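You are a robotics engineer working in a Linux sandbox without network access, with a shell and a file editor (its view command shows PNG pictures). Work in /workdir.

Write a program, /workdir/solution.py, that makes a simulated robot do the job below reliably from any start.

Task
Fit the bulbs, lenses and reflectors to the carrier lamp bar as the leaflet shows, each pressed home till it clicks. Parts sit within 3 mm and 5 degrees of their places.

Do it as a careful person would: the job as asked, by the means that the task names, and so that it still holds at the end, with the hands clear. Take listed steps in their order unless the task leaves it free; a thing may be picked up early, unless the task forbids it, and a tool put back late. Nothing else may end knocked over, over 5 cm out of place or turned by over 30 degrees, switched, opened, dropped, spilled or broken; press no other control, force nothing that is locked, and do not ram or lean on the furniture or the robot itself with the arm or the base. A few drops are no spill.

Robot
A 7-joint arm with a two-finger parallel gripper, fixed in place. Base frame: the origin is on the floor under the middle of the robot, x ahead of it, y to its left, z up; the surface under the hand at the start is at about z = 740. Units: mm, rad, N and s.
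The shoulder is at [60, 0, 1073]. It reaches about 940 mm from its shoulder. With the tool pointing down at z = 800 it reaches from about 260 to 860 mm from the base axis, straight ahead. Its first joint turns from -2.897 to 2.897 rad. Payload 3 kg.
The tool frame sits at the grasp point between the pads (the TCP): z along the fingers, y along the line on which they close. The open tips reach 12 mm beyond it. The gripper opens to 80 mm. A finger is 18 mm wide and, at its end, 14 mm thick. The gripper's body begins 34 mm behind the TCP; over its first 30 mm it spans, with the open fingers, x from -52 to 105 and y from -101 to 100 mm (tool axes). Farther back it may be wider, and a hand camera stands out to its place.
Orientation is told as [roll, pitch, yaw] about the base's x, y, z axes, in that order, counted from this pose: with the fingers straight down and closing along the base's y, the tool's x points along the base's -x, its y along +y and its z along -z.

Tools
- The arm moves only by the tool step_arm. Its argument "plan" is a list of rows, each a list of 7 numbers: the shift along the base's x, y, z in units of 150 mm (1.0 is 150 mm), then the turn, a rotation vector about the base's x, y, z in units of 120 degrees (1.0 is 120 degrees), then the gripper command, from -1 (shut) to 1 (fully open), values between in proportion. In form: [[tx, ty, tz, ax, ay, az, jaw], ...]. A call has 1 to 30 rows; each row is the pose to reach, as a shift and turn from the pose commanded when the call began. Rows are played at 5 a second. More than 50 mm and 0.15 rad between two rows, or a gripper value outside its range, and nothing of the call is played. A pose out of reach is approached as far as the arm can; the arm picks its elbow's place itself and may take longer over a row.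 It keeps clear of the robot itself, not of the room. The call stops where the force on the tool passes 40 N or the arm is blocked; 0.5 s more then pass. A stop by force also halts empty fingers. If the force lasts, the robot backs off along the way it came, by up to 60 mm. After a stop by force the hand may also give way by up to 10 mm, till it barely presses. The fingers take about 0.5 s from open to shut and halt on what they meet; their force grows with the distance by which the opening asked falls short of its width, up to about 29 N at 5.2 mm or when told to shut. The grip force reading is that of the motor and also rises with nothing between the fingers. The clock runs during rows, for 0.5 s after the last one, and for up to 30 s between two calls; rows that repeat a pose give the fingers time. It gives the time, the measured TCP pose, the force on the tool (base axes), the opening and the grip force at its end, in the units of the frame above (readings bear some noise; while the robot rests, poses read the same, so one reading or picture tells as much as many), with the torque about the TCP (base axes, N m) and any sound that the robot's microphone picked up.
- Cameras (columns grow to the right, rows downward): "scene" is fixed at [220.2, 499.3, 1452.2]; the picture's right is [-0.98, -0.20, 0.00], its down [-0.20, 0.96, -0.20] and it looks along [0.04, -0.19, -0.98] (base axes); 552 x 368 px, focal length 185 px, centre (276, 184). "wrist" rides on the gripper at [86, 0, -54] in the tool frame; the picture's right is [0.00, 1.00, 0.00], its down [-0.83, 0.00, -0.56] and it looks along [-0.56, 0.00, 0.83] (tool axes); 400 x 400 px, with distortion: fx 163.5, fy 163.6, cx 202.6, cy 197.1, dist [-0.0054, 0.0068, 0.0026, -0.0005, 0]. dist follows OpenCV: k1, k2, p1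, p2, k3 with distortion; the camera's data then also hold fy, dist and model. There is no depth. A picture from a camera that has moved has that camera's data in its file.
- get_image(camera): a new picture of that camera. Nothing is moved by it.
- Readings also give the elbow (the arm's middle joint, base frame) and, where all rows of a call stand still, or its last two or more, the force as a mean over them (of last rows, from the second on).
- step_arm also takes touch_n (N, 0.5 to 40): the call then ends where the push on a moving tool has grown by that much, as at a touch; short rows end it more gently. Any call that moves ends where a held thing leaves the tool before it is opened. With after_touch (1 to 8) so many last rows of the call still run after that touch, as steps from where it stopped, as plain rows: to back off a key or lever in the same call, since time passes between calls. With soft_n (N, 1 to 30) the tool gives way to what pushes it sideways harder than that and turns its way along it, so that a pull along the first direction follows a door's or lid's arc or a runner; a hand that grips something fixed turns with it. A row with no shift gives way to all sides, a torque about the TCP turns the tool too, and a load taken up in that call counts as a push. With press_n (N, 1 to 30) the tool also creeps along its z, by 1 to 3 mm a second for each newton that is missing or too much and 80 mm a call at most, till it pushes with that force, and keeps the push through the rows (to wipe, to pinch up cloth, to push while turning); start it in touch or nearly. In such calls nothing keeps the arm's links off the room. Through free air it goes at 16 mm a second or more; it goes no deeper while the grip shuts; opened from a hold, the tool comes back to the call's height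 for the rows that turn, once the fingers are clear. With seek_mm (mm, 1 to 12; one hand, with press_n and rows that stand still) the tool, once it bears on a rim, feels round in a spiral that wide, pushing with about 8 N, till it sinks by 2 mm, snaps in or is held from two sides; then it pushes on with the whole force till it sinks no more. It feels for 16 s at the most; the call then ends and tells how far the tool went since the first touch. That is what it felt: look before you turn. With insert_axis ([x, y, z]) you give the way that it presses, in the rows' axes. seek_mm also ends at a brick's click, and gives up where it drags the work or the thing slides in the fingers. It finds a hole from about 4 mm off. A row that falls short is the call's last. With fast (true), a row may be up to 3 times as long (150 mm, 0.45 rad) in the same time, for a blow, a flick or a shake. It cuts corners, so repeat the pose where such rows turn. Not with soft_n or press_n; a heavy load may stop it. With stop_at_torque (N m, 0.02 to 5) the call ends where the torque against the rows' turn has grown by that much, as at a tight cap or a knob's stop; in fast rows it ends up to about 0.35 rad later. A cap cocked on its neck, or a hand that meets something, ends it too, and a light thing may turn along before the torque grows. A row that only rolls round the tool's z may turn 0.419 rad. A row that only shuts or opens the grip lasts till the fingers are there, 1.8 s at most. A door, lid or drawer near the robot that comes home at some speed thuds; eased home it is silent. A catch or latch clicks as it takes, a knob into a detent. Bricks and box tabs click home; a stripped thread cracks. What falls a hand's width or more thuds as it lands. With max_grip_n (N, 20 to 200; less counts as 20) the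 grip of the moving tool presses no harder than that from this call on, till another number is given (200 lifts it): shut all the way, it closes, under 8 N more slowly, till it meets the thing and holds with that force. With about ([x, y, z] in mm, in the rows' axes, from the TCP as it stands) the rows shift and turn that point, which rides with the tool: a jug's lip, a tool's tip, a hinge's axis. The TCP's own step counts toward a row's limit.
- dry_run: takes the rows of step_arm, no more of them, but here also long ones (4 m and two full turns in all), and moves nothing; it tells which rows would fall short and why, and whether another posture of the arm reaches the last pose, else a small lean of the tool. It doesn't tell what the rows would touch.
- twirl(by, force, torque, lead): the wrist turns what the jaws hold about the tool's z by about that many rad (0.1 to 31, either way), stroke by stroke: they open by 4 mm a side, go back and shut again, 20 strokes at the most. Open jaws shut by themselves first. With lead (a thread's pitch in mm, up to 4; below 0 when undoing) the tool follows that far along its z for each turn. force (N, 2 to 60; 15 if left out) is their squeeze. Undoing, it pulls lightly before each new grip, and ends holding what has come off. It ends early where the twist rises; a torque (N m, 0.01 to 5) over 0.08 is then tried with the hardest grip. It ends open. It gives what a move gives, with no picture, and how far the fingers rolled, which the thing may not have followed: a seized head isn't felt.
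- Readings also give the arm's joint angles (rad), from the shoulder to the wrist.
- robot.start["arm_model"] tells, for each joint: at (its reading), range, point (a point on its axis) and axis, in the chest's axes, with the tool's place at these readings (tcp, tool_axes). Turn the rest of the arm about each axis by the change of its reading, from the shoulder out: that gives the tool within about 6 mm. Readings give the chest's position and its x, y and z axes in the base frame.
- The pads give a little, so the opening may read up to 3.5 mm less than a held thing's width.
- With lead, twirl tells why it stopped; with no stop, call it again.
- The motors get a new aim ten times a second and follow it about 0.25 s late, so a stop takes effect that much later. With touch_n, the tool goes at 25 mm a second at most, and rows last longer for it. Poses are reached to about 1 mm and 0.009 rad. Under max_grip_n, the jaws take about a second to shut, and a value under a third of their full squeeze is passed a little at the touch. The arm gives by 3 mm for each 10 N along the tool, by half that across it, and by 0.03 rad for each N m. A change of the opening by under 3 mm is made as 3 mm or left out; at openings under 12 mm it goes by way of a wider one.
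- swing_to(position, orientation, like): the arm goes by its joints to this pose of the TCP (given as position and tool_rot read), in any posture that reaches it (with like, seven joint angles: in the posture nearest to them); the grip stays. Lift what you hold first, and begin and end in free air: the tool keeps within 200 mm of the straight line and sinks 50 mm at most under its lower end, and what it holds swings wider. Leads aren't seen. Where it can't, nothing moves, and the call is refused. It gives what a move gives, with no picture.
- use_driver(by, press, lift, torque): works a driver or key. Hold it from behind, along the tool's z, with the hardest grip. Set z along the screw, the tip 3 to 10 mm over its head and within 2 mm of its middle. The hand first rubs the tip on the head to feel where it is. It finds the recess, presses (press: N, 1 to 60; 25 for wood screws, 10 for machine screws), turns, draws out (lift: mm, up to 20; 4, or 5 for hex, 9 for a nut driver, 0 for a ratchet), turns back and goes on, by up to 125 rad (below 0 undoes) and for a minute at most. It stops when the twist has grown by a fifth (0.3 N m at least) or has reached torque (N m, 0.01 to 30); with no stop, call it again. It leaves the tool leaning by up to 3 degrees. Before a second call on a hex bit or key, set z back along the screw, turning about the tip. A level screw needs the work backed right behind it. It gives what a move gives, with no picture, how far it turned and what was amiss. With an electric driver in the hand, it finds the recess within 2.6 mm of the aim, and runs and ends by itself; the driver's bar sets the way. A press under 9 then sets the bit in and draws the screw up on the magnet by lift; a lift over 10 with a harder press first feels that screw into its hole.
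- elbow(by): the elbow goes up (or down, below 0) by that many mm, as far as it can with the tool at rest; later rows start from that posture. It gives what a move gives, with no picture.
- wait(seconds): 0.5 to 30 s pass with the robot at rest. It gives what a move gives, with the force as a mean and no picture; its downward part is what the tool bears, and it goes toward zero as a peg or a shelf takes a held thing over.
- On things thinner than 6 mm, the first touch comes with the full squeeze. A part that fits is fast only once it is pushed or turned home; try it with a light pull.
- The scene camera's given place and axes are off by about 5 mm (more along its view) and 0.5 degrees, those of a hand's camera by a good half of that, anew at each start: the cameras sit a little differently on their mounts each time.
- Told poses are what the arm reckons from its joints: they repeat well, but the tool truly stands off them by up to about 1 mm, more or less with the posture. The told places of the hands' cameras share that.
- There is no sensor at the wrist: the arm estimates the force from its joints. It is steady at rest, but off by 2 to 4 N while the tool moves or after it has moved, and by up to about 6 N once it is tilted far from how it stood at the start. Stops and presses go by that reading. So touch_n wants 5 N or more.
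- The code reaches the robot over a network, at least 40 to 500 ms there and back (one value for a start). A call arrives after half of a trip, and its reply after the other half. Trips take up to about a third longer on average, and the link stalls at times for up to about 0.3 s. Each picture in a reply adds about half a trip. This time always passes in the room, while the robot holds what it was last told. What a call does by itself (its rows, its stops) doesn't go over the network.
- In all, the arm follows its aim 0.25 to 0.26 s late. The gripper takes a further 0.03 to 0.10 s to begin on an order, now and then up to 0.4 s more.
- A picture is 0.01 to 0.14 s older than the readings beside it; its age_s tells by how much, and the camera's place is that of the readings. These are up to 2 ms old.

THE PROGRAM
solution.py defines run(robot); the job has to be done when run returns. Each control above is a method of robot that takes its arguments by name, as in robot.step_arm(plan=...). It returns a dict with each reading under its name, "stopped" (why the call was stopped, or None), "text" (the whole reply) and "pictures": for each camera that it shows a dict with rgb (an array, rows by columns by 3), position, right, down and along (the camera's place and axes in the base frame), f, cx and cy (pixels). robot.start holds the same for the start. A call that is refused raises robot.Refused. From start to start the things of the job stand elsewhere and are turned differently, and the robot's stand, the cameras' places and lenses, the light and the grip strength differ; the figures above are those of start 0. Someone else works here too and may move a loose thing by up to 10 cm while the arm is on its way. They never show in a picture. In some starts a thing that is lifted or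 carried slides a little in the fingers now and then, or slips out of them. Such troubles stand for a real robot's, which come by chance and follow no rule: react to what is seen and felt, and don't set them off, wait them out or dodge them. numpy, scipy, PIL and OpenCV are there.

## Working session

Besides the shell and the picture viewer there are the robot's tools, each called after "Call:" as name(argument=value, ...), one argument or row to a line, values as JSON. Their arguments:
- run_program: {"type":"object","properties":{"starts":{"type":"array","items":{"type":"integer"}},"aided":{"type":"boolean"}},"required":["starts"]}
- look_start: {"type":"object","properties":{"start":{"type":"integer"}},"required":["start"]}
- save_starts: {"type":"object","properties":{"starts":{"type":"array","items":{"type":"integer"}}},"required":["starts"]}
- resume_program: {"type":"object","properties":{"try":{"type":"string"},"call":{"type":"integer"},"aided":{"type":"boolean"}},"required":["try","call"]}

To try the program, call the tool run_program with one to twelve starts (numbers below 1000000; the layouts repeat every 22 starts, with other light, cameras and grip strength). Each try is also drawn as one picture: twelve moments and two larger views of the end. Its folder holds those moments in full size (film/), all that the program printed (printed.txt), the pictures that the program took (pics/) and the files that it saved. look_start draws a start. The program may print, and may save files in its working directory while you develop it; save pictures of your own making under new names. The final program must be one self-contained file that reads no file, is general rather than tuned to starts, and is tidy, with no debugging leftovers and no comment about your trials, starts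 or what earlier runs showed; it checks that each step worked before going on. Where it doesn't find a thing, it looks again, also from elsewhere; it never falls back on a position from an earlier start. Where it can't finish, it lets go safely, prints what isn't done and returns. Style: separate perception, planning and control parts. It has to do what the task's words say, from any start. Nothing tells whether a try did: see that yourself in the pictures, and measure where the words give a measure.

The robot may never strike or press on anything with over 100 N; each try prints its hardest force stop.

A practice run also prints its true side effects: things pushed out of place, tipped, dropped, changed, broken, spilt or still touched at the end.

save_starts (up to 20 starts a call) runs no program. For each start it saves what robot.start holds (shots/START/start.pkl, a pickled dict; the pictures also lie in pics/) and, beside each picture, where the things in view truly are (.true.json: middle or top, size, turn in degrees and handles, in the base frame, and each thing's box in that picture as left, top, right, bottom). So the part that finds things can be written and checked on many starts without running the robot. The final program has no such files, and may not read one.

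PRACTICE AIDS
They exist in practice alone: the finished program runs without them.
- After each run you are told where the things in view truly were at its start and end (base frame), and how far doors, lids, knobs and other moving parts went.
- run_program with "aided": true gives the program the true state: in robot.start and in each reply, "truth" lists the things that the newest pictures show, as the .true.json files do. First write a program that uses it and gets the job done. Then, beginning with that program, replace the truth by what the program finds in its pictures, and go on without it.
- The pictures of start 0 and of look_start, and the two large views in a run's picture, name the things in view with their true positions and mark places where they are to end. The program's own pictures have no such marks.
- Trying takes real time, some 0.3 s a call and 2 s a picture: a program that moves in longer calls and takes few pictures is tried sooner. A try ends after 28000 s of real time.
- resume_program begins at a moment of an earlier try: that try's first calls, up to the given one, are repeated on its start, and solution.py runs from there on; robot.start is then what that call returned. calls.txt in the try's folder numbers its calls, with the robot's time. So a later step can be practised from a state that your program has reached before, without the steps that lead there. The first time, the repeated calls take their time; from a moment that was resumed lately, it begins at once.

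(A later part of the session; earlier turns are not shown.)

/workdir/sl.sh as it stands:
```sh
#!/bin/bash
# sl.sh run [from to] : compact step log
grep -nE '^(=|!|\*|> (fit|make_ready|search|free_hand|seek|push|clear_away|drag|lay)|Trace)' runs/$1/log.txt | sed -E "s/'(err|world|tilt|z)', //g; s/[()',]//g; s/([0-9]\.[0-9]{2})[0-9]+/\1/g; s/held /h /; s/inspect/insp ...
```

```bash
cd /workdir && ./sl.sh 027_start120 | cut -c1-220 | head -120; cat exp_far.py
```

```text
38:= felt 1.0
39:= touch 1.0 tip 0.8
46:= bar [682.9 -100.5] -90.07 [0.5 -0.1] -0.07 12
47:= survey bar [682.9 -100.5 740.0] -90.1 mount [1.2 0.1 -1.4] leaflet [812.0 -9.0 740.0] 213 blocks 2 [smallB 0.94 red lens 0.96 large bul
53:= insp True amber lens [887.4 -308.2 765.0] q0.77 [-0.6 -1.2 -0.0] 1 0
54:> drag amber lens [887.4 -308.2 765.0] 162 q0.77 cost 3.1 [873.2 -302.2 810.0] [0.68 -0.06 -0.73] 0.0 
65:= felt -0.4
66:= touch -0.4 tip 34.1
75:= insp True amber lens [912.6 -317.5 765.0] q0.94 [-0.4 -1.5 -0.0] 0 0
80:= insp True amber lens [913.0 -317.4 765.0] q0.94 [-0.0 -1.4 -0.0] 0 0
81:* PUSHED amber lens 910 askew 2
82:> fit amber lens 1
87:= insp True amber lens [912.9 -317.4 765.0] q0.93 [-0.1 -1.4 -0.0] 0 0
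88:> make_ready amber lens [912.9 -317.4 765.0] 161 q0.93 1
91:> clear_away   amber lens [912.9 -317.4 765.0] 161 q0.93
92:> drag amber lens [912.9 -317.4 765.0] 161 q0.93 cost 4.0 [906.9 -316.9 810.6] [0.83 -0.08 -0.56] 0.0 
103:= felt -0.8
104:= touch -0.8 tip 34.3
126:= examine amber lens [170.0 180.0 25.0] 0 true 0 [2.0 -0.0 0.0]
131:= insp True amber lens [861.5 -271.1 765.0] q0.95 [0.5 -1.1 -0.0] 0 0
136:= insp True amber lens [861.3 -271.1 765.0] q0.95 [0.3 -1.1 -0.0] -1 0
137:> make_ready amber lens [861.3 -271.1 765.0] 160 q0.95 1
140:> clear_away   amber lens [861.3 -271.1 765.0] 160 q0.95
142:!  make_ready the hand has no room at the amber lens call 97
143:*  right amber lens: the hand has no room at the amber lens
144:> free_hand
150:= bar [683.0 -100.1] -90.05 [0.1 0.0] -0.05 12
156:= insp True amber lens [861.2 -270.9 765.0] q0.96 [0.2 -0.9 -0.0] 0 0
157:> make_ready amber lens [861.2 -270.9 765.0] 161 q0.96 1
160:> clear_away   amber lens [861.2 -270.9 765.0] 161 q0.96
162:!  make_ready the hand has no room at the amber lens call 105
163:*  right amber lens: the hand has no room at the amber lens
164:> free_hand
170:= bar [683.2 -100.1] -90.02 [0.1 0.2] -0.02 12
176:= insp True amber lens [861.2 -271.0 765.0] q0.96 [0.2 -1.0 -0.0] 0 0
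177:> make_ready amber lens [861.2 -271.0 765.0] 161 q0.96 1
180:> clear_away   amber lens [861.2 -271.0 765.0] 161 q0.96
182:!  make_ready the hand has no room at the amber lens call 113
183:*  right amber lens: the hand has no room at the amber lens
184:> free_hand
190:= bar [682.7 -100.3] -90.06 [0.3 -0.3] -0.06 12
196:= insp True amber lens [861.4 -271.0 765.0] q0.95 [0.4 -1.0 -0.0] 0 0
197:> make_ready amber lens [861.4 -271.0 765.0] 161 q0.95 1
200:> clear_away   amber lens [861.4 -271.0 765.0] 161 q0.95
202:!  make_ready the hand has no room at the amber lens call 121
203:*  right amber lens: the hand has no room at the amber lens
204:> free_hand
210:= bar [683.0 -100.3] -90.05 [0.3 -0.0] -0.05 12
216:= insp True amber lens [861.2 -271.0 765.0] q0.95 [0.2 -1.0 -0.0] 0 0
217:> make_ready amber lens [861.2 -271.0 765.0] 161 q0.95 1
220:> clear_away   amber lens [861.2 -271.0 765.0] 161 q0.95
222:!  make_ready the hand has no room at the amber lens call 129
223:*  right amber lens: the hand has no room at the amber lens
224:> free_hand
230:= bar [683.0 -100.3] -90.08 [0.3 -0.0] -0.08 12
236:= insp True amber lens [861.2 -271.0 765.0] q0.96 [0.2 -1.0 -0.0] 0 0
237:> make_ready amber lens [861.2 -271.0 765.0] 161 q0.96 1
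240:> clear_away   amber lens [861.2 -271.0 765.0] 161 q0.96
242:!  make_ready the hand has no room at the amber lens call 137
243:*  right amber lens: the hand has no room at the amber lens
244:> free_hand
250:= bar [682.9 -100.1] -90.05 [0.1 -0.1] -0.05 12
256:= insp True amber lens [861.1 -270.9 765.0] q0.96 [0.1 -0.9 -0.0] -1 0
257:> make_ready amber lens [861.1 -270.9 765.0] 160 q0.96 1
260:> clear_away   amber lens [861.1 -270.9 765.0] 160 q0.96
262:!  make_ready the hand has no room at the amber lens call 145
263:*  right amber lens: the hand has no room at the amber lens
264:> free_hand
270:= bar [682.7 -99.8] -90.06 [-0.2 -0.3] -0.06 12
276:= insp True amber lens [861.4 -270.8 765.0] q0.95 [0.4 -0.8 -0.0] 0 0
277:> make_ready amber lens [861.4 -270.8 765.0] 161 q0.95 1
280:> clear_away   amber lens [861.4 -270.8 765.0] 161 q0.95
282:!  make_ready the hand has no room at the amber lens call 153
283:*  right amber lens: the hand has no room at the amber lens
284:> free_hand
290:= bar [683.4 -100.2] -90.05 [0.2 0.4] -0.05 12
296:= insp True amber lens [861.4 -270.8 765.0] q0.96 [0.4 -0.8 -0.0] 0 0
297:> make_ready amber lens [861.4 -270.8 765.0] 161 q0.96 1
300:> clear_away   amber lens [861.4 -270.8 765.0] 161 q0.96
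302:!  make_ready the hand has no room at the amber lens call 161
303:*  right amber lens: the hand has no room at the amber lens
304:> free_hand
310:= bar [682.9 -100.3] -90.04 [0.3 -0.1] -0.04 12
316:= insp True amber lens [861.1 -271.1 765.0] q0.95 [0.1 -1.1 -0.0] 0 0
317:> make_ready amber lens [861.1 -271.1 765.0] 161 q0.95 1
320:> clear_away   amber lens [861.1 -271.1 765.0] 161 q0.95
322:!  make_ready the hand has no room at the amber lens call 169
323:*  right amber lens: the hand has no room at the amber lens
324:> free_hand
330:= bar [683.0 -100.1] -90.03 [0.1 -0.0] -0.03 12
336:= insp True amber lens [861.5 -271.4 765.0] q0.95 [0.5 -1.4 -0.0] 0 0
337:> make_ready amber lens [861.5 -271.4 765.0] 161 q0.95 1
340:> clear_away   amber lens [861.5 -271.4 765.0] 161 q0.95
342:!  make_ready the hand has no room at the amber lens call 177
343:*  right amber lens: the hand has no room at the amber lens
344:> free_hand
350:= bar [683.0 -100.2] -90.05 [0.2 -0.0] -0.05 12
356:= insp True amber lens [861.1 -271.3 765.0] q0.95 [0.1 -1.3 -0.0] 0 0
357:> make_ready amber lens [861.1 -271.3 765.0] 161 q0.95 1
360:> clear_away   amber lens [861.1 -271.3 765.0] 161 q0.95
362:!  make_ready the hand has no room at the amber lens call 185
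363:*  right amber lens: the hand has no room at the amber lens
364:> free_hand
370:= bar [683.0 -100.2] -90.07 [0.2 -0.0] -0.07 12
376:= insp True amber lens [861.2 -271.1 765.0] q0.95 [0.2 -1.1 -0.0] 0 0
377:> make_ready amber lens [861.2 -271.1 765.0] 161 q0.95 1
380:> clear_away   amber lens [861.2 -271.1 765.0] 161 q0.95
382:!  make_ready the hand has no room at the amber lens call 193
383:*  right amber lens: the hand has no room at the amber lens
384:> free_hand
390:= bar [682.9 -100.1] -90.09 [0.1 -0.1] -0.09 12
396:= insp True amber lens [861.2 -271.1 765.0] q0.95 [0.2 -1.1 -0.0] 0 0
397:> make_ready amber lens [861.2 -271.1 765.0] 161 q0.95 1
400:> clear_away   amber lens [861.2 -271.1 765.0] 161 q0.95
402:!  make_ready the hand has no room at the amber lens call 201
403:*  right amber lens: the hand has no room at the amber lens
404:> free_hand
410:= bar [682.9 -100.1] -90.06 [0.1 -0.1] -0.06 12
416:= insp True amber lens [861.3 -271.2 765.0] q0.95 [0.3 -1.2 -0.0] 0 0
417:> make_ready amber lens [861.3 -271.2 765.0] 161 q0.95 1


def experiment(robot):
    """the farthest lenses are pushed farther out, then fitted"""
    job = Job(robot); job.survey(); sc, pl, hand, arm = job.scene, job.planner, job.hand, job.arm
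    rng = np.random.default_rng(int(robot.start['pictures']['wrist']['rgb'].sum()) % 100000)
    rad = lambda p: flat_distance(p, job.kinematics.shoulder)
    part = max((p for p in sc.loose if p.kind.family == 'lens'), key=lambda p: rad(p.pose.p)); kind = part.kind
    target = rng.uniform(900, 930); fr = job.facing_frame()
    for _ in range(3):
        if not job.inspect(part): break
        way = heading(pl.outward(part.pose.p)); spot = part.pose.p + 25 * UP - 20 * way
        run = min(target - rad(part.pose.p), 903 - rad(spot), 70); skin = part.pose(box_skin(-np.array(kind.size) / 2, np.array(kind.size) / 2))
        while run > 0 and (abs(fr.local(part.pose.p + run * way)[0]) > 510 or clearance(skin + run * way, sc.solids((part,))) < 8): run -= 5
        if run < 8: break
        far = pl.choose(cheapest_first(pl.pressing(spot + run * way)), arm.joints, sc.solids((part,)), lambda r: pl.choose([replace(r, pose=r.pose.shifted(-run * way))], arm.joints, sc.solids((part,))))
        if far is None: target -= 8; continue
        try: hand.drag(part, pl.choose([replace(far, pose=far.pose.shifted(-run * way))], arm.joints, sc.solids((part,))), run * way); part.doubt = 0
        except Trouble as e: print(e); job.free_hand()
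    job.inspect(part); _l('* PUSHED', kind.name, round(rad(part.pose.p)), 'askew', round(np.degrees(wrap(part.pose.yaw - pl.outward(part.pose.p), np.pi))))
    side = int(np.sign(sc.bar.local(part.pose.p)[0]))
    if kind is RED_LENS: job.fit(AMBER_LENS, side)
    job.current = part
    for p in sc.loose:
        if p.kind is kind and p is not part: p.failures = 20
    job.search = (lambda f: lambda k: None if sum(p.kind is k for p in sc.loose) == 2 else f(k))(job.search)
    try: job.fit(kind, side)
    except Trouble as e: print('GAVE UP', e); job.give_up()
```

```bash
cd /workdir && cat src/c_planning.py
```

```text
# ======================================================================================
# Planning
# ======================================================================================

class Kinematics:
    """The arm's model; every method takes many postures at once."""

    def __init__(self, start):
        model = start["arm_model"]
        chest = Pose(np.array(start["chest position"], float), np.array(start["chest axes"], float).T)
        self.at = np.array(model["at"], float)
        self.low, self.high = np.array(model["range"], float).T
        self.low[3] = max(self.low[3], 0.45)    # with a straighter elbow the reach shrinks again
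        self.points = chest(model["point"])
        axes = np.array(model["axis"], float) @ chest.R.T
        self.axes = axes / np.linalg.norm(axes, axis=1)[:, None]
        self.tool = chest @ Pose(np.array(model["tcp"], float), turn(turn_of(np.array(model["tool_axes"], float).T)))
        self.shoulder = self.points[0]
        chain = np.array([*self.points[[0, 3, 4]], self.tool([0, 0, FINGER_TIP])])
        self.span = np.linalg.norm(np.diff(chain, axis=0), axis=1).sum()

    def forward(self, joints):
        """The tool's places and axes, and each joint's point and axis."""
        R, shift = np.tile(np.eye(3), (len(joints), 1, 1)), np.zeros((len(joints), 3))
        points, axes = np.empty((2, len(joints), 7, 3))
        for j in range(7):
            points[:, j], axes[:, j] = R @ self.points[j] + shift, R @ self.axes[j]
            angle, cross = (joints[:, j] - self.at[j])[:, None, None], np.cross(np.eye(3), self.axes[j])
            R = R @ (np.eye(3) + np.sin(angle) * cross + (1 - np.cos(angle)) * (cross @ cross))
            shift = points[:, j] - R @ self.points[j]
        return R @ self.tool.p + shift, R @ self.tool.R, points, axes

    def pose(self, joints):
        p, R, _, _ = self.forward(joints[None])
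        return Pose(p[0], R[0])

    def solve(self, p, R, seeds, easing=0):
        """Postures near the seeds and whether each reaches its pose; easing rounds draw them off the joints' ends."""
        joints = seeds.copy()
        middle, half = (self.low + self.high) / 2, (self.high - self.low) / 2
        for k in range(easing + 10):
            at, facing, points, axes = self.forward(joints)
            miss = np.c_[(p - at) / 300, turn_of(R @ facing.transpose(0, 2, 1))]
            slopes = np.concatenate([np.cross(axes, at[:, None] - points) / 300, axes], axis=2)
            inverse = slopes @ np.linalg.inv(slopes.transpose(0, 2, 1) @ slopes + 1e-3 * np.eye(6))
            spread = (joints - middle) / half
            ease = -0.15 * (3 * spread ** 7 + spread * [0, 0, 1.5, 0, 0.1, 0, 0]) * (k < easing)
            step = ease + (inverse @ (miss - (ease[:, None] @ slopes)[:, 0])[..., None])[..., 0]
            step /= np.maximum(1, abs(step).max(1) / 0.35)[:, None]
            joints = np.clip(joints + step, self.low + 0.1, self.high - 0.1)
        return joints, np.linalg.norm(miss, axis=1) < 0.003

    def seeds(self, p, R, wrist):
        """First guesses with the elbow up and the wrist's two bending joints as given."""
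        joints = np.tile([0.0, 0.7, 0.0, 1.9, *wrist, 0.0], (len(p), 1))
        joints[:, 0] = np.arctan2(p[:, 1] - self.shoulder[1], p[:, 0] - self.shoulder[0])
        left = self.forward(joints)[1].transpose(0, 2, 1) @ R
        middle = (self.low[6] + self.high[6]) / 2
        joints[:, 6] = middle + wrap(np.arctan2(left[:, 1, 0] - left[:, 0, 1], left[:, 0, 0] + left[:, 1, 1]) - middle)
        return joints

    def strain(self, joints):
        """A cost for postures near the joints' ends, with the elbow swung out or the wrist turned over."""
        margin = np.minimum(joints - self.low, self.high - joints)
        return 12 * np.square(np.maximum(0.45 - margin, 0)).sum(1) + 0.4 * abs(joints[:, 2]) + 0.1 * abs(joints[:, 4])


def box_skin(low, high, spacing=7.0):
    """Points on the faces of a box."""
    lines = [np.linspace(a, b, int(np.ceil((b - a) / spacing)) + 1) for a, b in zip(low, high)]
    points = np.array(list(itertools.product(*lines)))
    return points[np.any(np.isclose(points, low) | np.isclose(points, high), axis=1)]


BODY_CORNERS = np.vstack([box_corners(*box) for box in BODY_BOXES])
BODY_SKIN = np.vstack([box_skin(*box) for box in BODY_BOXES])
FINGER_SKIN = np.vstack([box_skin(*box, 5.0) for box in finger_boxes(0.0)])


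def finger_skin(opening):
    half = len(FINGER_SKIN) // 2
    return FINGER_SKIN + np.repeat([[0, -opening / 2, 0], [0, opening / 2, 0]], half, axis=0)


def finger_depth(facing, opening):
    """How far the lowest corner of the fingers lies under the TCP."""
    return float(-(finger_skin(opening) @ facing[2]).min())


def clears_table(facing, height, opening):
    """Whether the hand is clear of the table with the TCP at this height over it."""
    return height + (BODY_CORNERS @ facing[2]).min() > 4.5 and height > finger_depth(facing, opening) + 1


def clearance(points, solids, limit=30.0):
    """The least distance from the points to the solids, up to the limit."""
    low, high = points.min(0), points.max(0)
    least = limit
    for solid in solids:
        if np.linalg.norm(solid.middle - np.clip(solid.middle, low, high)) < solid.radius + limit:
            least = min(least, float((solid.normals @ points.T - solid.offsets[:, None]).max(0).min()))
    return least


@dataclass(frozen=True, eq=False)
class Load:
    """A part in the hand."""
    kind: Kind
    pose: Pose              # in the tool frame
    width: float            # between the pads
    rough: bool = False     # the pads may also hold it askew, at another width
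    lie: np.ndarray = field(default_factory=lambda: np.eye(3))  # how it is turned when it is laid down

    def fills(self, gap):
        """Whether it is what holds the pads this far apart."""
        return gap > 5 if self.rough else -4.5 < gap - self.width < 2.5

    def skin(self):
        half = np.array(self.kind.size) / 2
        return self.pose(box_skin(-half, half, 10.0))


@dataclass(frozen=True, eq=False)
class Reach:
    """A pose of the hand for some work, and the way to it: down from a hover pose."""
    pose: Pose
    opening: float
    cost: float
    load: Load = None           # what the hand will hold, or holds
    hover: Pose = None
    posture: np.ndarray = None  # at the hover pose


def cheapest_first(reaches):
    return sorted(reaches, key=lambda reach: reach.cost)


PITCHES = (0, -10, 10, -20, 20, -30, 30, 40, 48)    # of the hand near the table, in degrees


class Planner:
    """Chooses grasps, views and routes that the arm reaches without touching anything."""

    GAP = 3.0           # least distance from the hand to a thing
    CRUISE = 64.0       # least height over the table on the way, so that a lens passes under
    RELEASE = 12.0      # how far the fingers open to leave a part on the table
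    FRICTION = 0.94     # of a cover on the table, at most

    def __init__(self, kinematics, scene):
        self.kinematics, self.scene = kinematics, scene
        self.arm_gap = 8.0      # least distance from the arm to a thing

    # ---- Clearance and reach ----

    def room(self, pose, opening, solids):
        """The hand's clearance at work; the fingertips alone may come close to what lies under them."""
        body, fingers = pose(BODY_SKIN), pose(finger_skin(opening))
        if fingers[:, 2].min() < self.scene.table + 0.9 or body[:, 2].min() < self.scene.table + 4:
            return -1.0
        return min(clearance(body, solids, 14.0), clearance(fingers + 2.5 * UP, solids, 14.0))

    def arm_room(self, joints):
        """The clearance of wrist and forearm from the low things on the table, and from the tall ones."""
        p, R, points, axes = self.kinematics.forward(joints)
        balls = [(p - back * R[:, :, 2], radius) for back, radius in WRIST_BALLS]
        balls += [(points[:, 4] - back * axes[:, 4] + out * axes[:, 5], radius) for back, out, radius in FOREARM_BALLS]
        middles, radii = np.array([middle for middle, _ in balls]), np.array([[radius] for _, radius in balls])
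        lenses = [part.solid() for part in self.scene.loose if part.kind.family == "lens"]
        tall = self.scene.leaflet_solids() + self.scene.fitted_solids() + lenses
        distances = [solid.distance(middles) for solid in tall]
        return (np.min(distances + [middles[..., 2] - self.scene.table - SOCKET_TOP], axis=0) - radii).min(0)

    def hover_over(self, pose, skin):
        """The lowest pose straight above from which the hand can travel."""
        points, solids = pose(skin), self.scene.solids()
        rise = max(0.0, self.scene.table + self.CRUISE + 4 - points[:, 2].min())
        while rise < 160 and clearance(points + rise * UP, solids) < 18:
            rise += 8
        return pose.shifted(rise * UP)

    def hand_skin(self, opening, load=None):
        return np.vstack([BODY_SKIN, finger_skin(opening)] + ([load.skin()] if load else []))

    def postures(self, poses, now):
        """For each pose the best posture and its cost, which is infinite where there is none."""
        p, R = np.array([pose.p for pose in poses]), np.array([pose.R for pose in poses])
        seeds = [self.kinematics.seeds(p, R, wrist) for wrist in ((0, 0.8), (1.7, 0.7), (-1.7, 0.7), (0, -0.3))]
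        seeds.append(np.tile(now, (len(p), 1)))
        joints, reached = self.kinematics.solve(np.vstack([p] * len(seeds)), np.vstack([R] * len(seeds)),
                                                np.vstack(seeds), easing=30)
        cost = self.kinematics.strain(joints) + 0.25 * np.linalg.norm(joints - now, axis=1)
        cost = np.where(reached & (self.arm_room(joints) > self.arm_gap), cost, np.inf).reshape(len(seeds), -1)
        return joints.reshape(len(seeds), -1, 7)[cost.argmin(0), np.arange(len(p))], cost.min(0)

    def choose(self, options, now, solids, accept=None, gap=GAP, patience=200):
        """The best of these reaches that is clear, within reach and accepted, with its hover pose; or None.

        The options come cheapest first; no more than patience of them are put to accept.
        """
        clear = (replace(option, cost=option.cost + 0.15 * (14 - room))
                 for option in options if (room := self.room(option.pose, option.opening, solids)) >= gap)
        while some := list(itertools.islice(clear, 40)):
            joints, costs = self.postures([option.pose for option in some], now)
            for i in np.argsort(costs + [option.cost for option in some])[:np.isfinite(costs).sum()]:
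                hover = self.hover_over(some[i].pose, self.hand_skin(some[i].opening, some[i].load))
                posture, reached = self.kinematics.solve(hover.p[None], hover.R[None], joints[i][None], easing=6)
                reach = replace(some[i], hover=hover, posture=posture[0])
                if reached[0] and (accept is None or accept(reach)):
                    return reach
                if (patience := patience - 1) == 0:
                    return None
        return None

    # ---- Routes ----

    def route(self, start, goal, opening, load):
        """Postures to swing through from start to goal, or None."""
        skin, solids = self.hand_skin(opening, load)[::2], self.scene.solids()

        def rooms(joints):
            p, R, _, _ = self.kinematics.forward(joints)
            clouds = [skin @ facing.T + at for at, facing in zip(p, R)]
            floor = self.scene.table + self.CRUISE - 15
            return np.minimum(self.arm_room(joints) + 10,
                              [min(clearance(cloud, solids), cloud[:, 2].min() - floor) for cloud in clouds])

        def passable(a, b):
            joints = np.linspace(a, b, int(abs(b - a).max() / 0.05) + 3)
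            p = self.kinematics.forward(joints)[0]
            strays = np.linalg.norm(p - np.linspace(p[0], p[-1], len(p)), axis=1).max()
            sinks = min(p[0, 2], p[-1, 2]) - p[:, 2].min()
            return strays < 130 and sinks < 35 and rooms(joints).min() >= need

        def between(a, b, depth):
            if passable(a, b):
                return [b]
            if depth == 0:
                return None
            ends = self.kinematics.forward(np.array([a, b]))[0] - self.kinematics.shoulder
            middle = (a + b) / 2
            azimuth = bearing(ends[0]) + wrap(bearing(ends[1]) - bearing(ends[0])) / 2
            radius, height = np.hypot(ends[:, 0], ends[:, 1]).mean(), ends[:, 2].max()
            places = self.kinematics.shoulder + [max(radius - pull, 420) * heading(azimuth) + (height + rise) * UP
                                                 for rise, pull in ((15, 0), (50, 30), (100, 70), (170, 140))]
            seeds = np.tile(middle, (len(places), 1))
            vias, _ = self.kinematics.solve(places, self.kinematics.pose(middle).R[None], seeds)
            for via in vias[rooms(vias) >= need]:
                first = between(a, via, depth - 1)
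                second = first and between(via, b, depth - 1)
                if second:
                    return first + second
            return None

        need = min(13.0, rooms(np.array([start, goal])).min() - 3)
        return next(filter(None, (between(start, goal, depth) for depth in range(4))), None)

    # ---- Views ----

    def outward(self, point):
        return bearing(point - self.kinematics.shoulder)

    def view(self, options, now):
        """The best of these (camera place, tool axes, cost) as a reach, or None."""
        skin, solids = self.hand_skin(80.0), self.scene.solids()

        def free(pose):
            points = pose(skin)
            return clearance(points, solids) > 20 and points[:, 2].min() > self.scene.table + self.CRUISE + 4

        reaches = cheapest_first(Reach(Pose(eye - R @ CAMERA_AT, R), 80.0, cost) for eye, R, cost in options)
        return self.choose((reach for reach in reaches if free(reach.pose)), now, solids)

    def view_from_above(self, point, now, height=165.0, unlike=None):
        """A view of this place, from as nearly straight above as the arm can; turned well away from the pose unlike."""
        out, options = self.outward(point), []
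        for back, higher, swing, tip in itertools.product((0, 50, 110, 190), (0, 60), range(-150, 151, 30), (20, 8)):
            eye = np.array([*point[:2], self.scene.table + height + higher]) - back * heading(out)
            slant = np.arctan2(back, height + higher)
            pitch = deg(tip + 8) - slant * np.cos(deg(swing))
            R = hand_axes(out + deg(swing), pitch, -slant * np.sin(deg(swing)) * 0.5)
            if unlike is None or np.linalg.norm(turn_of(R @ unlike.R.T)) > deg(70):
                options.append((eye, R, back / 25 + higher / 40 + abs(swing) / 400))
        return self.view(options, now)

    def view_at(self, point, yaw, pitch, distance, now):
        """A view with this place in the middle of the picture, from about this direction."""
        options = []
        for swing, tip, farther in itertools.product((0, -15, 15, -30, 30), (0, -8, 8, -16), (0, 40, 90)):
            R = hand_axes(yaw + deg(swing), pitch + deg(tip))
            eye = point - R @ CAMERA_ALONG * (distance + farther)
            options.append((eye, R, abs(swing) / 8 + abs(tip) / 4 + farther / 20))
        return self.view(options, now)

    def views_round(self, point, distance, now):
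        """Slanting views of this place from as many sides as the arm reaches."""
        yaws = self.outward(point) + deg([-90, 0, 90, 180])
        return filter(None, (self.view_at(point, yaw, deg(-6), distance, now) for yaw in yaws))

    # ---- Grasps ----

    def grasp(self, part, facing, offset, height, width, cost, play, rough=False):
        """A grasp with the TCP so far off the part's middle and so high, or as low as the fingertips allow."""
        spot, opening = part.pose([*offset, 0]), min(80.0, width + play)
        height = max(height, finger_depth(facing, max(opening, width + self.RELEASE)) + 1.5)
        pose = Pose(np.array([*spot[:2], part.floor + height]), facing)
        # The closing pads turn the part square to them.
        squared = about_z(wrap(bearing(facing[:, 1]) - part.pose.yaw, np.pi / 2)) @ part.pose.R
        held = Pose(spot - squared @ [*offset, 0], squared)
        return Reach(pose, opening, cost, Load(part.kind, pose.inverse() @ held, width, rough))

    def fitting_grasps(self, part):
        """Grasps from which the part can be fitted."""
        kind, yaw = part.kind, part.pose.yaw
        if kind.family == "bulb":
            # The hand leans over the glass, so that a quarter turn stands the bulb on its stem.
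            return [self.grasp(part, hand_axes(yaw, deg(pitch)), (max(8.0, BULB_GRIP - kind.seat), 0), 0, kind.size[1],
                               abs(pitch - 45) / 6 + (18 - play) / 8, play)
                    for pitch, play in itertools.product((45, 41, 49), (18, 11))]
        if kind.family == "lens":
            return [self.grasp(part, hand_axes(yaw + swing, deg(pitch)), (0, 0), height, kind.size[1],
                               abs(pitch) / 10 + (height - 36) / 20 + (24 - play) / 10, play)
                    for swing, pitch, height, play in itertools.product((0, np.pi), (0, -12, 12), (36, 45), (24, 12))]
        return [self.grasp(part, hand_axes(deg(swing)), (0, 0), 14.5, kind.size[1], (20 - play) / 10, play)
                for swing, play in itertools.product(range(0, 360, 15), (20, 10))]

    def usual_grasp(self, kind, lie=np.eye(3)):
        """The best grasp for what comes next, for a part that lies like this with room all round."""
        part = Part(kind, Pose(self.scene.bar.p + kind.depth(lie) * UP, lie))
        return cheapest_first(self.righting_grasps(part) if kind.turns_needed(lie) else self.fitting_grasps(part))[0]

    def moving_grasps(self, part, cramped=False):
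        """Grasps that serve to lay the part elsewhere; with cramped, also those that hold it less surely."""
        kind, yaw = part.kind, part.pose.yaw
        length, width, height = kind.size
        if part.upset:
            return self.righting_grasps(part)
        if kind.family == "reflector":
            ways, heights = [(swing, (0, 0), width, 0.0, 14) for swing in range(0, 360, 15)], (0,)
        elif kind.family == "bulb":
            # Pads that close askew turn the bulb as they meet it.
            ways = [(swing + askew, (along, 0), width, abs(askew) / 8 + (6 - along) / 6, play + abs(askew) * 0.35)
                    for swing in (0, 180) for askew in (0, -20, 20, -40, 40) for along in (6, 0) for play in (14, 8)]
            ways += [(swing + askew, (0, aside), length, 4 + abs(aside) / 4 + abs(askew) / 12, play)
                     for swing in (90, 270) for askew in (0, -25, 25) for aside in (0, -5, 5) for play in (12, 7)]
            heights = (0, height / 2 + 8)
        else:
            inset = length / 2 - 18
            ways = [(swing + askew, (along, 0), width, abs(askew) / 8 + abs(along) / 30, 26 if askew else 18)
                    for swing in ((0, 90, 180, 270) if length == width else (0, 180))
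                    for askew in (0, -20, 20) for along in ((0,) if length == width else (0, -inset, inset))]
            heights = (36, 44)
        grasps = [self.grasp(part, hand_axes(yaw + deg(swing), deg(pitch)), offset, z, span,
                             cost + abs(pitch) / 20 + z / 40 - play / 30, play, rough=True)
                  for (swing, offset, span, cost, play), pitch, z in itertools.product(ways, PITCHES, heights)]
        return grasps + self.slanting_grasps(part) if cramped and kind.family == "bulb" else grasps

    def slanting_grasps(self, part):
        """Grasps of a bulb from any side, also with the hand leaning sideways."""
        corners, grasps = np.vstack([part.kind.shell, *part.kind.cap]), []
        for swing, pitch, roll, aside in itertools.product(range(0, 360, 10), PITCHES, (0, -11, 11), (0, -4, 4)):
            facing = hand_axes(part.pose.yaw + deg(swing), deg(pitch), deg(roll))
            ahead, across = heading(deg(swing)), heading(deg(swing + 90))
            extent = corners @ across
            offset = (3 * ahead[0] + aside) * ahead + (extent.min() + extent.max()) / 2 * across
            cost = 6 + 3 * abs(np.sin(deg(2 * swing))) + abs(pitch) / 20 + abs(roll) / 8 + abs(aside) / 3
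            width = part.kind.size[0 if abs(across[0]) > 0.71 else 1]
            grasps.append(self.grasp(part, facing, offset[:2], 0, width, cost, np.ptp(extent) + 6 - width, rough=True))
        return grasps

    def righting_grasps(self, part):
        """Grasps with which an upset cover can be laid upright, or else nearer to that."""
        kind, grasps = part.kind, []
        for lie, pitch in itertools.product(kind.lies(), range(-39, 61, 3)):
            hold = self.hold_on(kind, lie.T @ hand_axes(0.0, deg(pitch)))
            turns, width = kind.turns_needed(lie), kind.size[2 if abs(lie[1, 2]) > 0.5 else 1]
            if hold is None or turns > kind.turns_needed(part.pose.R):
                continue
            pose = part.pose @ hold
            down, roll = -pose.R[2, 2], abs(pose.R[2, 1])
            if (down > 0.47 and roll < 0.7 and clears_table(pose.R, pose.p[2] - self.scene.table, width)
                    and clears_table(lie @ hold.R, kind.depth(lie) + lie[2] @ hold.p, width)):
                cost = 10 * turns + 4 * roll + 4 * (2 - down - np.cos(deg(pitch)))
                load = Load(kind, hold.inverse(), width, rough=True, lie=lie)
                grasps += [Reach(pose, min(80.0, width + play), cost - play / 10, load) for play in (24, 13)]
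        return grasps

    @staticmethod
    def hold_on(kind, facing):
        """The hand's pose in a cover's frame, on the side that it comes from; None if the pads would find no hold."""
        back = -facing[:, 2]
        side = np.sign(back) * (abs(back) > 0.25)
        if kind.family == "reflector":
            return Pose(np.array([2.5 * back[0], 2.5 * back[1], 11 * side[2]]), facing)
        if abs(facing[2, 1]) < 0.5:
            return Pose(side * (np.array(kind.size) / 2 - 14), facing)
        # One pad lies across the open side, where only a corner of the rim bears it.
        return Pose(side * (np.array(kind.size) / 2 - 3.5), facing) if abs(back[:2]).min() > 0.5 else None

    def pick(self, part, grasps, now, without=(), accept=None, gap=GAP, patience=200):
        """The best of these grasps, or None."""
        own = [part.solid()]
        sparing = (grasp for grasp in cheapest_first(grasps) if clearance(grasp.pose(BODY_SKIN), own) > 2)
        return self.choose(sparing, now, self.scene.solids(without=(part, *without)), accept, gap, patience)

    def pick_to_fit(self, part, side, now):
        """The best grasp with which the part can be taken and fitted as it lies, or None."""
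        if part.upset:
            return None
        return self.pick(part, self.fitting_grasps(part), now, patience=12,
                         accept=lambda grasp: self.fitting(grasp.load, side, grasp.posture, (part,)))

    # ---- Placings ----

    def fitting(self, load, side, now, without=()):
        """The reach that puts a held part in its place on the bar, or None."""
        place = self.scene.place(load.kind, side)
        swings = (0, 180) if load.kind.family == "lens" else range(0, 360, 10)
        options = [Reach(Pose(place.p, about_z(deg(swing)) @ place.R) @ load.pose.inverse(), load.width + 8, 0.0, load)
                   for swing in swings]
        return self.choose(options, now, self.scene.solids(without))

    def free_poses(self, load, near, avoid, solids):
        """Poses in which a held part may be laid on the table, with their costs, cheapest first."""
        kind = load.kind
        spots = self.scene.spots + kind.depth(load.lie) * UP
        radius = np.hypot(*(spots - self.kinematics.shoulder)[:, :2].T)
        free = np.min([solid.distance(spots) for solid in solids], axis=0) - kind.size[0] / 2
        cost = np.linalg.norm(spots - near, axis=1) / 200 + abs(radius - 560) / 80 - np.minimum(free, 60) / 25
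        if avoid is not None:
            cost += 4 * ramp(-self.scene.bar_solids()[0].distance(spots), -120, -60)
            free[np.linalg.norm(spots - avoid, axis=1) < 190] = 0
        usable = np.flatnonzero((free > 12) & (radius > 340) & (radius < 780))
        for i, swing in itertools.product(usable[np.argsort(cost[usable])], range(-150, 181, 30)):
            yield Pose(spots[i], about_z(self.outward(spots[i]) + deg(swing)) @ load.lie), cost[i]

    def laying(self, load, now, near, ready=False, avoid=None, without=()):
        """The reach that lays a held part on a free spot of the table, or None.

        With ready, the usual grasp can take it from there; with avoid, it lies well off that place and the bar.
        """
        solids = self.scene.solids(without)

        def holding(load, opening, poses):
            return (Reach(pose @ load.pose.inverse(), opening, cost, load) for pose, cost in poses)

        def lay_at(poses):
            return self.choose(holding(load, load.width + self.RELEASE, poses), now, solids)

        def lay_for(grasp):
            return lay_at([(grasp.pose @ grasp.load.pose, 0.0)])

        poses = self.free_poses(load, near, avoid, solids)
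        if not ready:
            return lay_at(poses)
        usual = self.usual_grasp(load.kind, load.lie)
        grasp = self.choose(holding(usual.load, usual.opening, poses), now, solids, lay_for, gap=6.5, patience=60)
        return grasp and lay_for(grasp)

    def draws(self, part, solids):
        """Shifts that bring a part nearer to the robot without taking it into a thing or off the table."""
        half, out = np.array(part.kind.size) / 2, self.outward(part.pose.p)
        skin = part.pose(box_skin(-half, half, 10.0))

        def astray(shift):
            return np.hypot(*(self.scene.spots - part.pose.p - shift)[:, :2].T).min()

        def free_shift(way):
            blocked = (run for run in range(10, 80, 10)
                       if clearance(skin + run * way, solids) < need or astray(run * way) > leeway)
            return (next(blocked, 80) - 10) * way

        need, leeway = min(10.0, clearance(skin, solids) - 1), max(30.0, astray(0.0))
        shifts = [free_shift(-heading(out + deg(swing))) for swing in range(-70, 71, 10)]
        return [shift for shift in shifts if -shift @ heading(out) > 12]

    def pressing(self, point):
        """Reaches that press on this place with the back corner of a fingertip; its side would slide."""
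        for swing, lean, spin, sense in itertools.product((0, -15, 15), (25, 35, 43, 50, 56), (90, 60, 120, 25, 155),
                                                          (-1, 1)):
            facing = hand_axes(self.outward(point) + deg(swing), -deg(lean)) @ about_z(deg(sense * spin))
            corners = FINGER_SKIN @ facing.T
            tip = corners[corners[:, 2] < corners[:, 2].min() + 1].mean(0)
            yield Reach(Pose(point - tip, facing), 0.0, lean / 30 + abs(spin - 90) / 60)

    def dragging(self, part, now):
        """The reach that sets a fingertip on a far cover, and the shift that brings it nearer; or None.

        Where the arm reaches, it presses so far back that the cover slides rather than tips over its leading edge.
        """
        solids, body, middle = self.scene.solids(without=(part,)), part.solid(), part.pose.p
        shifts = self.draws(part, solids) if part.has_flat_top and part.floor < self.scene.table + 1 else []
        rise = part.kind.depth(part.pose.R) * UP

        def worth(spot, shift):
            tips = body.distance(spot + self.FRICTION * 2 * rise[2] * shift / np.linalg.norm(shift)) > 0
            return -shift @ heading(self.outward(middle)) * (0.15 if tips else 1) - 0.2 * flat_distance(spot, middle)

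        spots = [middle + [x, y, 0] for x, y in itertools.product(range(-42, 43, 6), repeat=2)]
        spots = [spot for spot in spots if shifts and body.distance(spot) < -5.9
                 and np.linalg.norm(spot + rise - self.kinematics.shoulder) < self.kinematics.span - 3]
        options = [(spot, max(shifts, key=lambda shift: worth(spot, shift))) for spot in spots]
        for spot, shift in sorted(options, key=lambda option: -worth(*option)):
            reach = self.choose(cheapest_first(self.pressing(spot + rise)), now, solids, lambda reach: all(
                self.room(reach.pose.shifted(t * shift), 0.0, solids) >= self.GAP for t in (0.25, 0.5, 0.75, 1.0)))
            if reach is not None:
                return reach, shift
        return None

    def touching(self, point, now):
        """The reach that sets the shut fingertips upright on this place of the bar, or None."""
        place, out = point + FINGER_TIP * UP, self.outward(point)
        options = [Reach(Pose(place, hand_axes(out + deg(swing))), 0.0, abs(swing) / 90)
                   for swing in range(-90, 91, 30)]
        return self.choose(cheapest_first(options), now, self.scene.leaflet_solids())
```

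```bash
cd /workdir && cat src/e_job.py; cat t_far.py; ls runs/027_start120 | head; ls runs/027_start120/film
```

```text
# ======================================================================================
# The job
# ======================================================================================

def step_name(kind, side):
    return f"{'left' if side < 0 else 'right'} {kind.name}"


class Job:
    ATTEMPTS = 16   # rounds of looking and handling for each part

    def __init__(self, robot):
        self.start = robot.start
        self.arm, self.kinematics = Arm(robot), Kinematics(robot.start)
        self.scene = self.planner = self.hand = None
        self.station = None     # the view of the whole bar
        self.tracker = None
        self.current = None     # the part that is being worked on
        self.searches = 0       # how often the whole table was searched in vain

    # ---- Getting to know the table ----

    def find_bar(self):
        """The bar's rough pose, from the first pictures or else from a look round."""
        arm, pictures = self.arm, self.start["pictures"]
        views = [View(pictures["scene"]), View(pictures["wrist"], arm.pose, arm.width)]
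        bar = spot_bar(views, TABLE_GUESS, 0.3)
        home = bearing(arm.pose.p - self.kinematics.shoulder)
        for swing in (0, 40, 80, -40, -80):
            if bar is not None:
                break
            azimuth = home + deg(swing)
            place = np.array([*(self.kinematics.shoulder + 450 * heading(azimuth))[:2], TABLE_GUESS + 340])
            arm.swing(Pose(place, hand_axes(azimuth)), np.r_[azimuth, 0, 0, 2.2, 0, 1, 0])
            views.append(arm.picture())
            bar = spot_bar(views, TABLE_GUESS, 0.3)
        if bar is None:
            raise Trouble("the lamp bar is nowhere in sight")
        return bar

    def facing_frame(self):
        """The bar's frame with y pointing away from the robot."""
        bar = self.scene.bar
        return bar if bar.R[:, 1] @ (bar.p - self.kinematics.shoulder) > 0 else Pose(bar.p, bar.R @ about_z(np.pi))

    def overviews(self):
        """Pictures from high over the near side of the table."""
        frame, shoulder, views = self.facing_frame(), self.kinematics.shoulder * [1, 1, 0], []
        for x in sorted((-360, -120, 120, 360), reverse=bool(frame.local(self.arm.pose.p)[0] > 0)):
            out = frame([x, -110, 0]) * [1, 1, 0] - shoulder
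            options = []
            for radius, pitch in itertools.product((1.0, 0.92, 0.84), (4, 12)):
                R = hand_axes(frame.yaw + np.pi / 2 - x / 1440, deg(pitch))
                place = shoulder + out * radius * min(1, 640 / np.linalg.norm(out)) + (self.scene.table + 290) * UP
                options.append((place + R @ CAMERA_AT, R, 30 * (1 - radius) + pitch / 4))
            reach = self.planner.view(options, self.arm.joints)
            if reach is not None:
                views.append(self.hand.look(reach))
        return views

    def bar_views(self):
        """Near pictures of the bar from very different sides, which also show how the camera sits on the hand."""
        frame, views = self.facing_frame(), []
        sense = np.sign(frame.local(self.arm.pose.p)[0]) or 1.0
        for x, swing, pitch, distance in ((200, 0, -28, 230), (120, -80, 5, 190), (0, 0, 30, 190),
                                          (-120, 80, 5, 190), (-200, 0, -28, 230)):
            reach = self.planner.view_at(frame([sense * x, 0, BAR_TOP]), frame.yaw + deg(90 + sense * swing),
                                         deg(pitch), distance, self.arm.joints)
            if reach is not None:
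                views.append(self.hand.look(reach))
        return views

    def survey(self):
        """Find the bar, the leaflet, the blocks and the parts, and calibrate the hand's camera."""
        self.scene = scene = Scene(self.find_bar())
        self.planner = Planner(self.kinematics, scene)
        self.hand = Hand(self.arm, self.planner)
        scene.leaflet = self.facing_frame() @ flat_pose(0, 110, 0, 0), 450.0    # all that it may take up
        views = self.overviews()
        bar = spot_bar(views, scene.table, 0.35, scene.bar)
        if bar is None:
            raise Trouble("the lamp bar is not where it seemed to be")
        scene.bar, scene.mount, _ = fit_bar(views, right_way_round(views, bar), scene.mount)
        scene.leaflet = spot_leaflet(views, scene) or scene.leaflet
        views += self.bar_views()
        scene.bar, scene.mount, agreeing = fit_bar(views, scene.bar, scene.mount)
        if agreeing < 600:
            raise Trouble("the lamp bar could not be measured")
        if touch := self.planner.touching(scene.bar([0, 0, BAR_TOP]), self.arm.joints):
            self.hand.approach(touch)
            felt = scene.bar.shifted((self.hand.touch(touch) - Hand.EARLY) * UP)
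            self.hand.rise()
            scene.bar, scene.mount, _ = fit_bar(views, felt, scene.mount, height_slack=0.02)
        views = [view.mount(scene.mount) for view in views]
        scene.leaflet = spot_leaflet(views, scene) or scene.leaflet
        scene.blocks = spot_blocks(views, scene)
        scene.loose = merge_parts([part for view in views for part in spot_parts(view, scene)])
        self.check_bar()
        for part in [part for part in scene.loose if part.quality < SURE]:
            self.inspect(part)
        scene.spots = table_spots(scene)

    def check_bar(self):
        """Look at the whole bar, always from the same pose, and follow it if it has shifted; gives the view."""
        scene, frame = self.scene, self.facing_frame()
        self.station = self.station or self.planner.view_at(frame([0, 35, 0]), frame.yaw + np.pi / 2, deg(26), 340,
                                                            self.arm.joints)
        if self.station is None:
            raise Trouble("the lamp bar can't be looked at")
        view = self.hand.look(self.station)
        self.tracker = self.tracker or BarTracker(view, scene.bar)
        bar = self.tracker.follow(view, scene)
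        if bar is None:
            raise Trouble("the lamp bar is not seen well")
        scene.bar = bar
        update_parts(view, scene)
        return view

    def look_down_on(self, point, height=165.0, unlike=None):
        reach = self.planner.view_from_above(point, self.arm.joints, height, unlike)
        return reach and self.hand.look(reach)

    def examine(self, part):
        """The pose of a cover that may lie in any way, from a look all round; None if it isn't found."""
        scene, kind, spot = self.scene, part.kind, part.pose.p
        if view := self.look_down_on(spot, 260.0):
            known = list(scene.loose)
            update_parts(view, scene)
            scene.loose = [other for other in scene.loose if other in known or other.kind is not kind]
            near = [stray for stray in spot_strays(view, scene, kind) if flat_distance(stray, spot) < part.doubt]
            spot = min(near, key=lambda stray: flat_distance(stray, part.pose.p), default=spot)
        part.pose, part.upset = scene.upright(kind, spot), False
        views = [self.look_down_on(spot, 150.0 + kind.size[0])]
        views += map(self.hand.look, self.planner.views_round(spot, 130.0 + kind.size[0], self.arm.joints))
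        return measure_cover([view for view in views if view], scene, part)

    def measure_upright(self, part):
        """Measure a part that stands on the table from just above, if need be from two sides; False if it doesn't."""
        view = None
        for height in (165.0, 185.0):
            view = part in self.scene.loose and self.look_down_on(part.pose.p, height, view and view.hand)
            if not view:
                break
            aimed_at, part.quality, part.detail = part.pose.p, 0.0, 0.0
            update_parts(view, self.scene)
            if part.quality > SURE and (flat_distance(part.pose.p, aimed_at) < 15 or height > 165):
                break
        if part.quality > SURE and part.kind is AMBER_LENS and view:
            part.pose = ribs_across(view, part)
        return part.quality > SURE

    def inspect(self, part):
        """Bring what is known of a part up to date; False if it isn't there."""
        scene, pose = self.scene, None
        if part.doubt and part.kind in COVERS:
            pose = self.examine(part)
        part.doubt = 0.0
        if pose is not None:
            part.pose = scene.upright(part.kind, pose.p)
            if is_upset(part.kind, pose, scene.table) or not self.measure_upright(part):
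                part.pose, part.upset = pose, True
        elif not part.upset and not self.measure_upright(part):
            scene.loose = [other for other in scene.loose if other is not part]
        return part in scene.loose

    def search(self, kind):
        """Look over the table, beginning near the hand, until the loose parts of this kind are known."""
        scene, start = self.scene, self.arm.pose.p
        wanted = sum((kind, side) not in scene.fitted for side in (-1, 1))
        aside, height = ((0, 240.0), (90, 190.0), (45, 290.0))[self.searches % 3]
        spots = [scene.bar([x, y, 0]) for x in range(-450 - aside, 541, 180) for y in (-150, 150)]
        alike = [part for part in scene.loose if part.kind.colour == kind.colour and part.kind is not kind]
        for target in sorted(spots, key=lambda spot: flat_distance(spot, start)) + alike:
            known = [part for part in scene.loose if part.kind is kind]
            if len(known) >= wanted and any(part.failures < 2 for part in known):
                return
            if isinstance(target, Part):
                self.inspect(target)
            elif view := self.look_down_on(target, height):
                update_parts(view, scene)
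                for spot in spot_strays(view, scene, kind)[:2] if self.searches and kind in COVERS else []:
                    scene.loose.append(Part(kind, scene.upright(kind, spot), doubt=NUDGED))
                    self.inspect(scene.loose[-1])
        self.searches += 1

    # ---- Handling one part ----

    def choose_part(self, kind, side):
        """The loose part for this place: the one in hand so far, or the one that lies more to that side."""
        self.search(kind)
        parts = [part for part in self.scene.loose if part.kind is kind]
        if not parts:
            raise Trouble(f"no loose {kind.name} is in sight")
        return min(parts, key=lambda part: (part.failures // 2, not part.upset, part is not self.current,
                                            -side * self.scene.bar.local(part.pose.p)[0]))

    def move_part(self, part, ready=False, avoid=None, cramped=False):
        """Lay a part where it can be fitted from, or away from the place avoid; gives it, or None if that can't be."""
        planner, layings = self.planner, []

        def can_lay(grasp):
            layings.append(planner.laying(grasp.load, grasp.posture, part.pose.p, ready, avoid, (part,)))
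            return layings[-1]

        grasp = planner.pick(part, planner.moving_grasps(part, cramped), self.arm.joints, accept=can_lay,
                             gap=1.2 if cramped else Planner.GAP, patience=6)
        if grasp is None:
            return None
        self.hand.take(part, grasp)
        moved = self.hand.lay(layings[-1])
        moved.doubt = NUDGED if part.upset else 0.0
        return moved

    def clear_away(self, point, helps, keep):
        """Move a loose part near this place without which helps() holds; False if there is none."""
        near = [part for part in self.scene.loose if part is not keep and flat_distance(part.pose.p, point) < 220]
        near.sort(key=lambda part: flat_distance(part.pose.p, point))
        groups = [(part,) for part in near] + list(itertools.combinations(near[:4], 2)) + [tuple(near)]
        blockers = dict.fromkeys(part for group in groups if helps(group) for part in group)
        return any(not self.inspect(part) or self.move_part(part, avoid=point) for part in blockers)

    def make_ready(self, part, side):
        """Do one thing that brings a part nearer to being fitted, when it can't be as it lies."""
        planner, place = self.planner, self.scene.place(part.kind, side)

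        def fits(without):
            return planner.fitting(planner.usual_grasp(part.kind).load, side, self.arm.joints, (part, *without))

        def grips(without):
            return planner.pick(part, planner.moving_grasps(part), self.arm.joints, without)

        if not fits(()):
            if not self.clear_away(place.p, fits, part):
                raise Trouble(f"the hand has no room at the place of the {part.kind.name}")
        elif moved := self.move_part(part, ready=True) or self.move_part(part, ready=True, cramped=True):
            self.current = moved
        elif not grips(()) and self.clear_away(part.pose.p, grips, part):
            pass
        elif drag := planner.dragging(part, self.arm.joints):
            self.hand.drag(part, *drag)
        elif moved := self.move_part(part, cramped=True):
            self.current = moved
        else:
            raise Trouble(f"the hand has no room at the {part.kind.name}")

    def try_to_fit(self, kind, side):
        """One round: look at a part, then fit it or make it ready for that."""
        planner, hand = self.planner, self.hand
        self.current = part = self.choose_part(kind, side)
        if not self.inspect(part) or part.kind is not kind:
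            return
        grasp = planner.pick_to_fit(part, side, self.arm.joints)
        if grasp is None:
            self.make_ready(part, side)
            return
        hand.take(part, grasp)
        reach = planner.fitting(hand.load, side, self.arm.joints) or planner.fitting(grasp.load, side, grasp.posture)
        if reach is None:
            raise Trouble(f"the hand has no room at the place of the {kind.name}")
        hand.travel(reach)
        hand.insert(reach.pose)
        self.scene.fitted.append((kind, side))
        hand.let_go(8.0)
        self.confirm(kind, side)

    def confirm(self, kind, side):
        """See that a part has stayed in its place, looking more closely in doubt."""
        def shows(view):
            part = Part(kind, self.scene.place(kind, side))
            return not view or colour_share(view, part, ~view.free)[0] > 0.35

        if not shows(self.check_bar()) and not shows(self.look_down_on(self.scene.place(kind, side).p, 200.0)):
            self.scene.fitted.remove((kind, side))
            raise Trouble(f"the {kind.name} has not stayed in its place")

    def free_hand(self):
        """Raise the hand and lay down whatever it holds."""
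        hand, planner = self.hand, self.planner
        if hand.load is None:
            self.arm.jaws(max(self.arm.opening, min(80.0, self.arm.width + 10)))
        hand.rise()
        if hand.load is not None:
            start = hand.load, self.arm.joints, self.arm.pose.p
            reach = planner.laying(*start, ready=True) or planner.laying(*start)
            if reach is None:
                raise Trouble("there is no free spot on the table")
            self.current = hand.lay(reach)
            self.current.doubt = NUDGED

    def fit(self, kind, side):
        troubled = False
        for _ in range(self.ATTEMPTS):
            try:
                if troubled:
                    self.free_hand()
                for part in [part for part in self.scene.loose if part.doubt]:
                    self.inspect(part)
                if troubled:
                    self.check_bar()
                troubled = False
                if (kind, side) not in self.scene.fitted:
                    self.try_to_fit(kind, side)
                if (kind, side) in self.scene.fitted:
                    return
            except Trouble as trouble:
                print(f"{step_name(kind, side)}: {trouble}")
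                troubled = True
                if self.current is not None:
                    self.current.failures += 1
        raise Trouble(f"the {step_name(kind, side)} could not be fitted")

    def work(self):
        self.survey()
        for kind, side in STEPS:
            self.fit(kind, side)

    def give_up(self):
        """Leave the hand empty and clear of the work, as far as that can be done."""
        for _ in range(3 if self.hand else 0):
            try:
                self.free_hand()
                return
            except Trouble as trouble:
                print(f"While letting go: {trouble}")


def run(robot):
    job = Job(robot)
    try:
        job.work()
    except (Trouble, robot.Refused) as trouble:
        print(f"Stopped: {trouble}.")
        job.give_up()
    open_steps = [step_name(*step) for step in STEPS if job.scene is None or step not in job.scene.fitted]
    print("Not done: " + ", ".join(open_steps) if open_steps else "All parts are fitted and clicked home.")
from t_common import *
st=pickle.load(open('shots/13/start.pkl','rb')); K=Kinematics(st); print(K.span)
for run,line in (('024_start123',663),('024_start123',712),('024_start128',788),('023_start47',790)):
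    c=load(pic_before(run,line)); sc=scene_from(c); pl=Planner(K,sc)
    sc.spots=table_spots(scene_from(load(pic_before(run,70))))
    part=max([p for p in sc.loose if p.kind is RED_LENS],key=lambda p:flat_distance(p.pose.p,[0,0])); part.doubt=0
    t=time.time(); r=pl.dragging(part,np.array(c['joints']))
    print(run,part.pose.p.round(),'%.1fs'%(time.time()-t),r and (part.pose.local(r[0].pose([0,0,11])).round(),r[0].pose.R[:,2].round(2),r[0].pose.R[2,1].round(2),(r[1]@part.pose.R).round(),r[0].posture.round(2)))
calls.txt
film
film.png
log.txt
p_0003.pkl
p_0006.pkl
p_0009.pkl
p_0012.pkl
p_0015.pkl
p_0018.pkl
00_0s.png
01_19s.png
02_42s.png
03_64s.png
04_85s.png
05_115s.png
06_140s.png
07_178s.png
08_210s.png
09_251s.png
10_312s.png
11_358s.png
```

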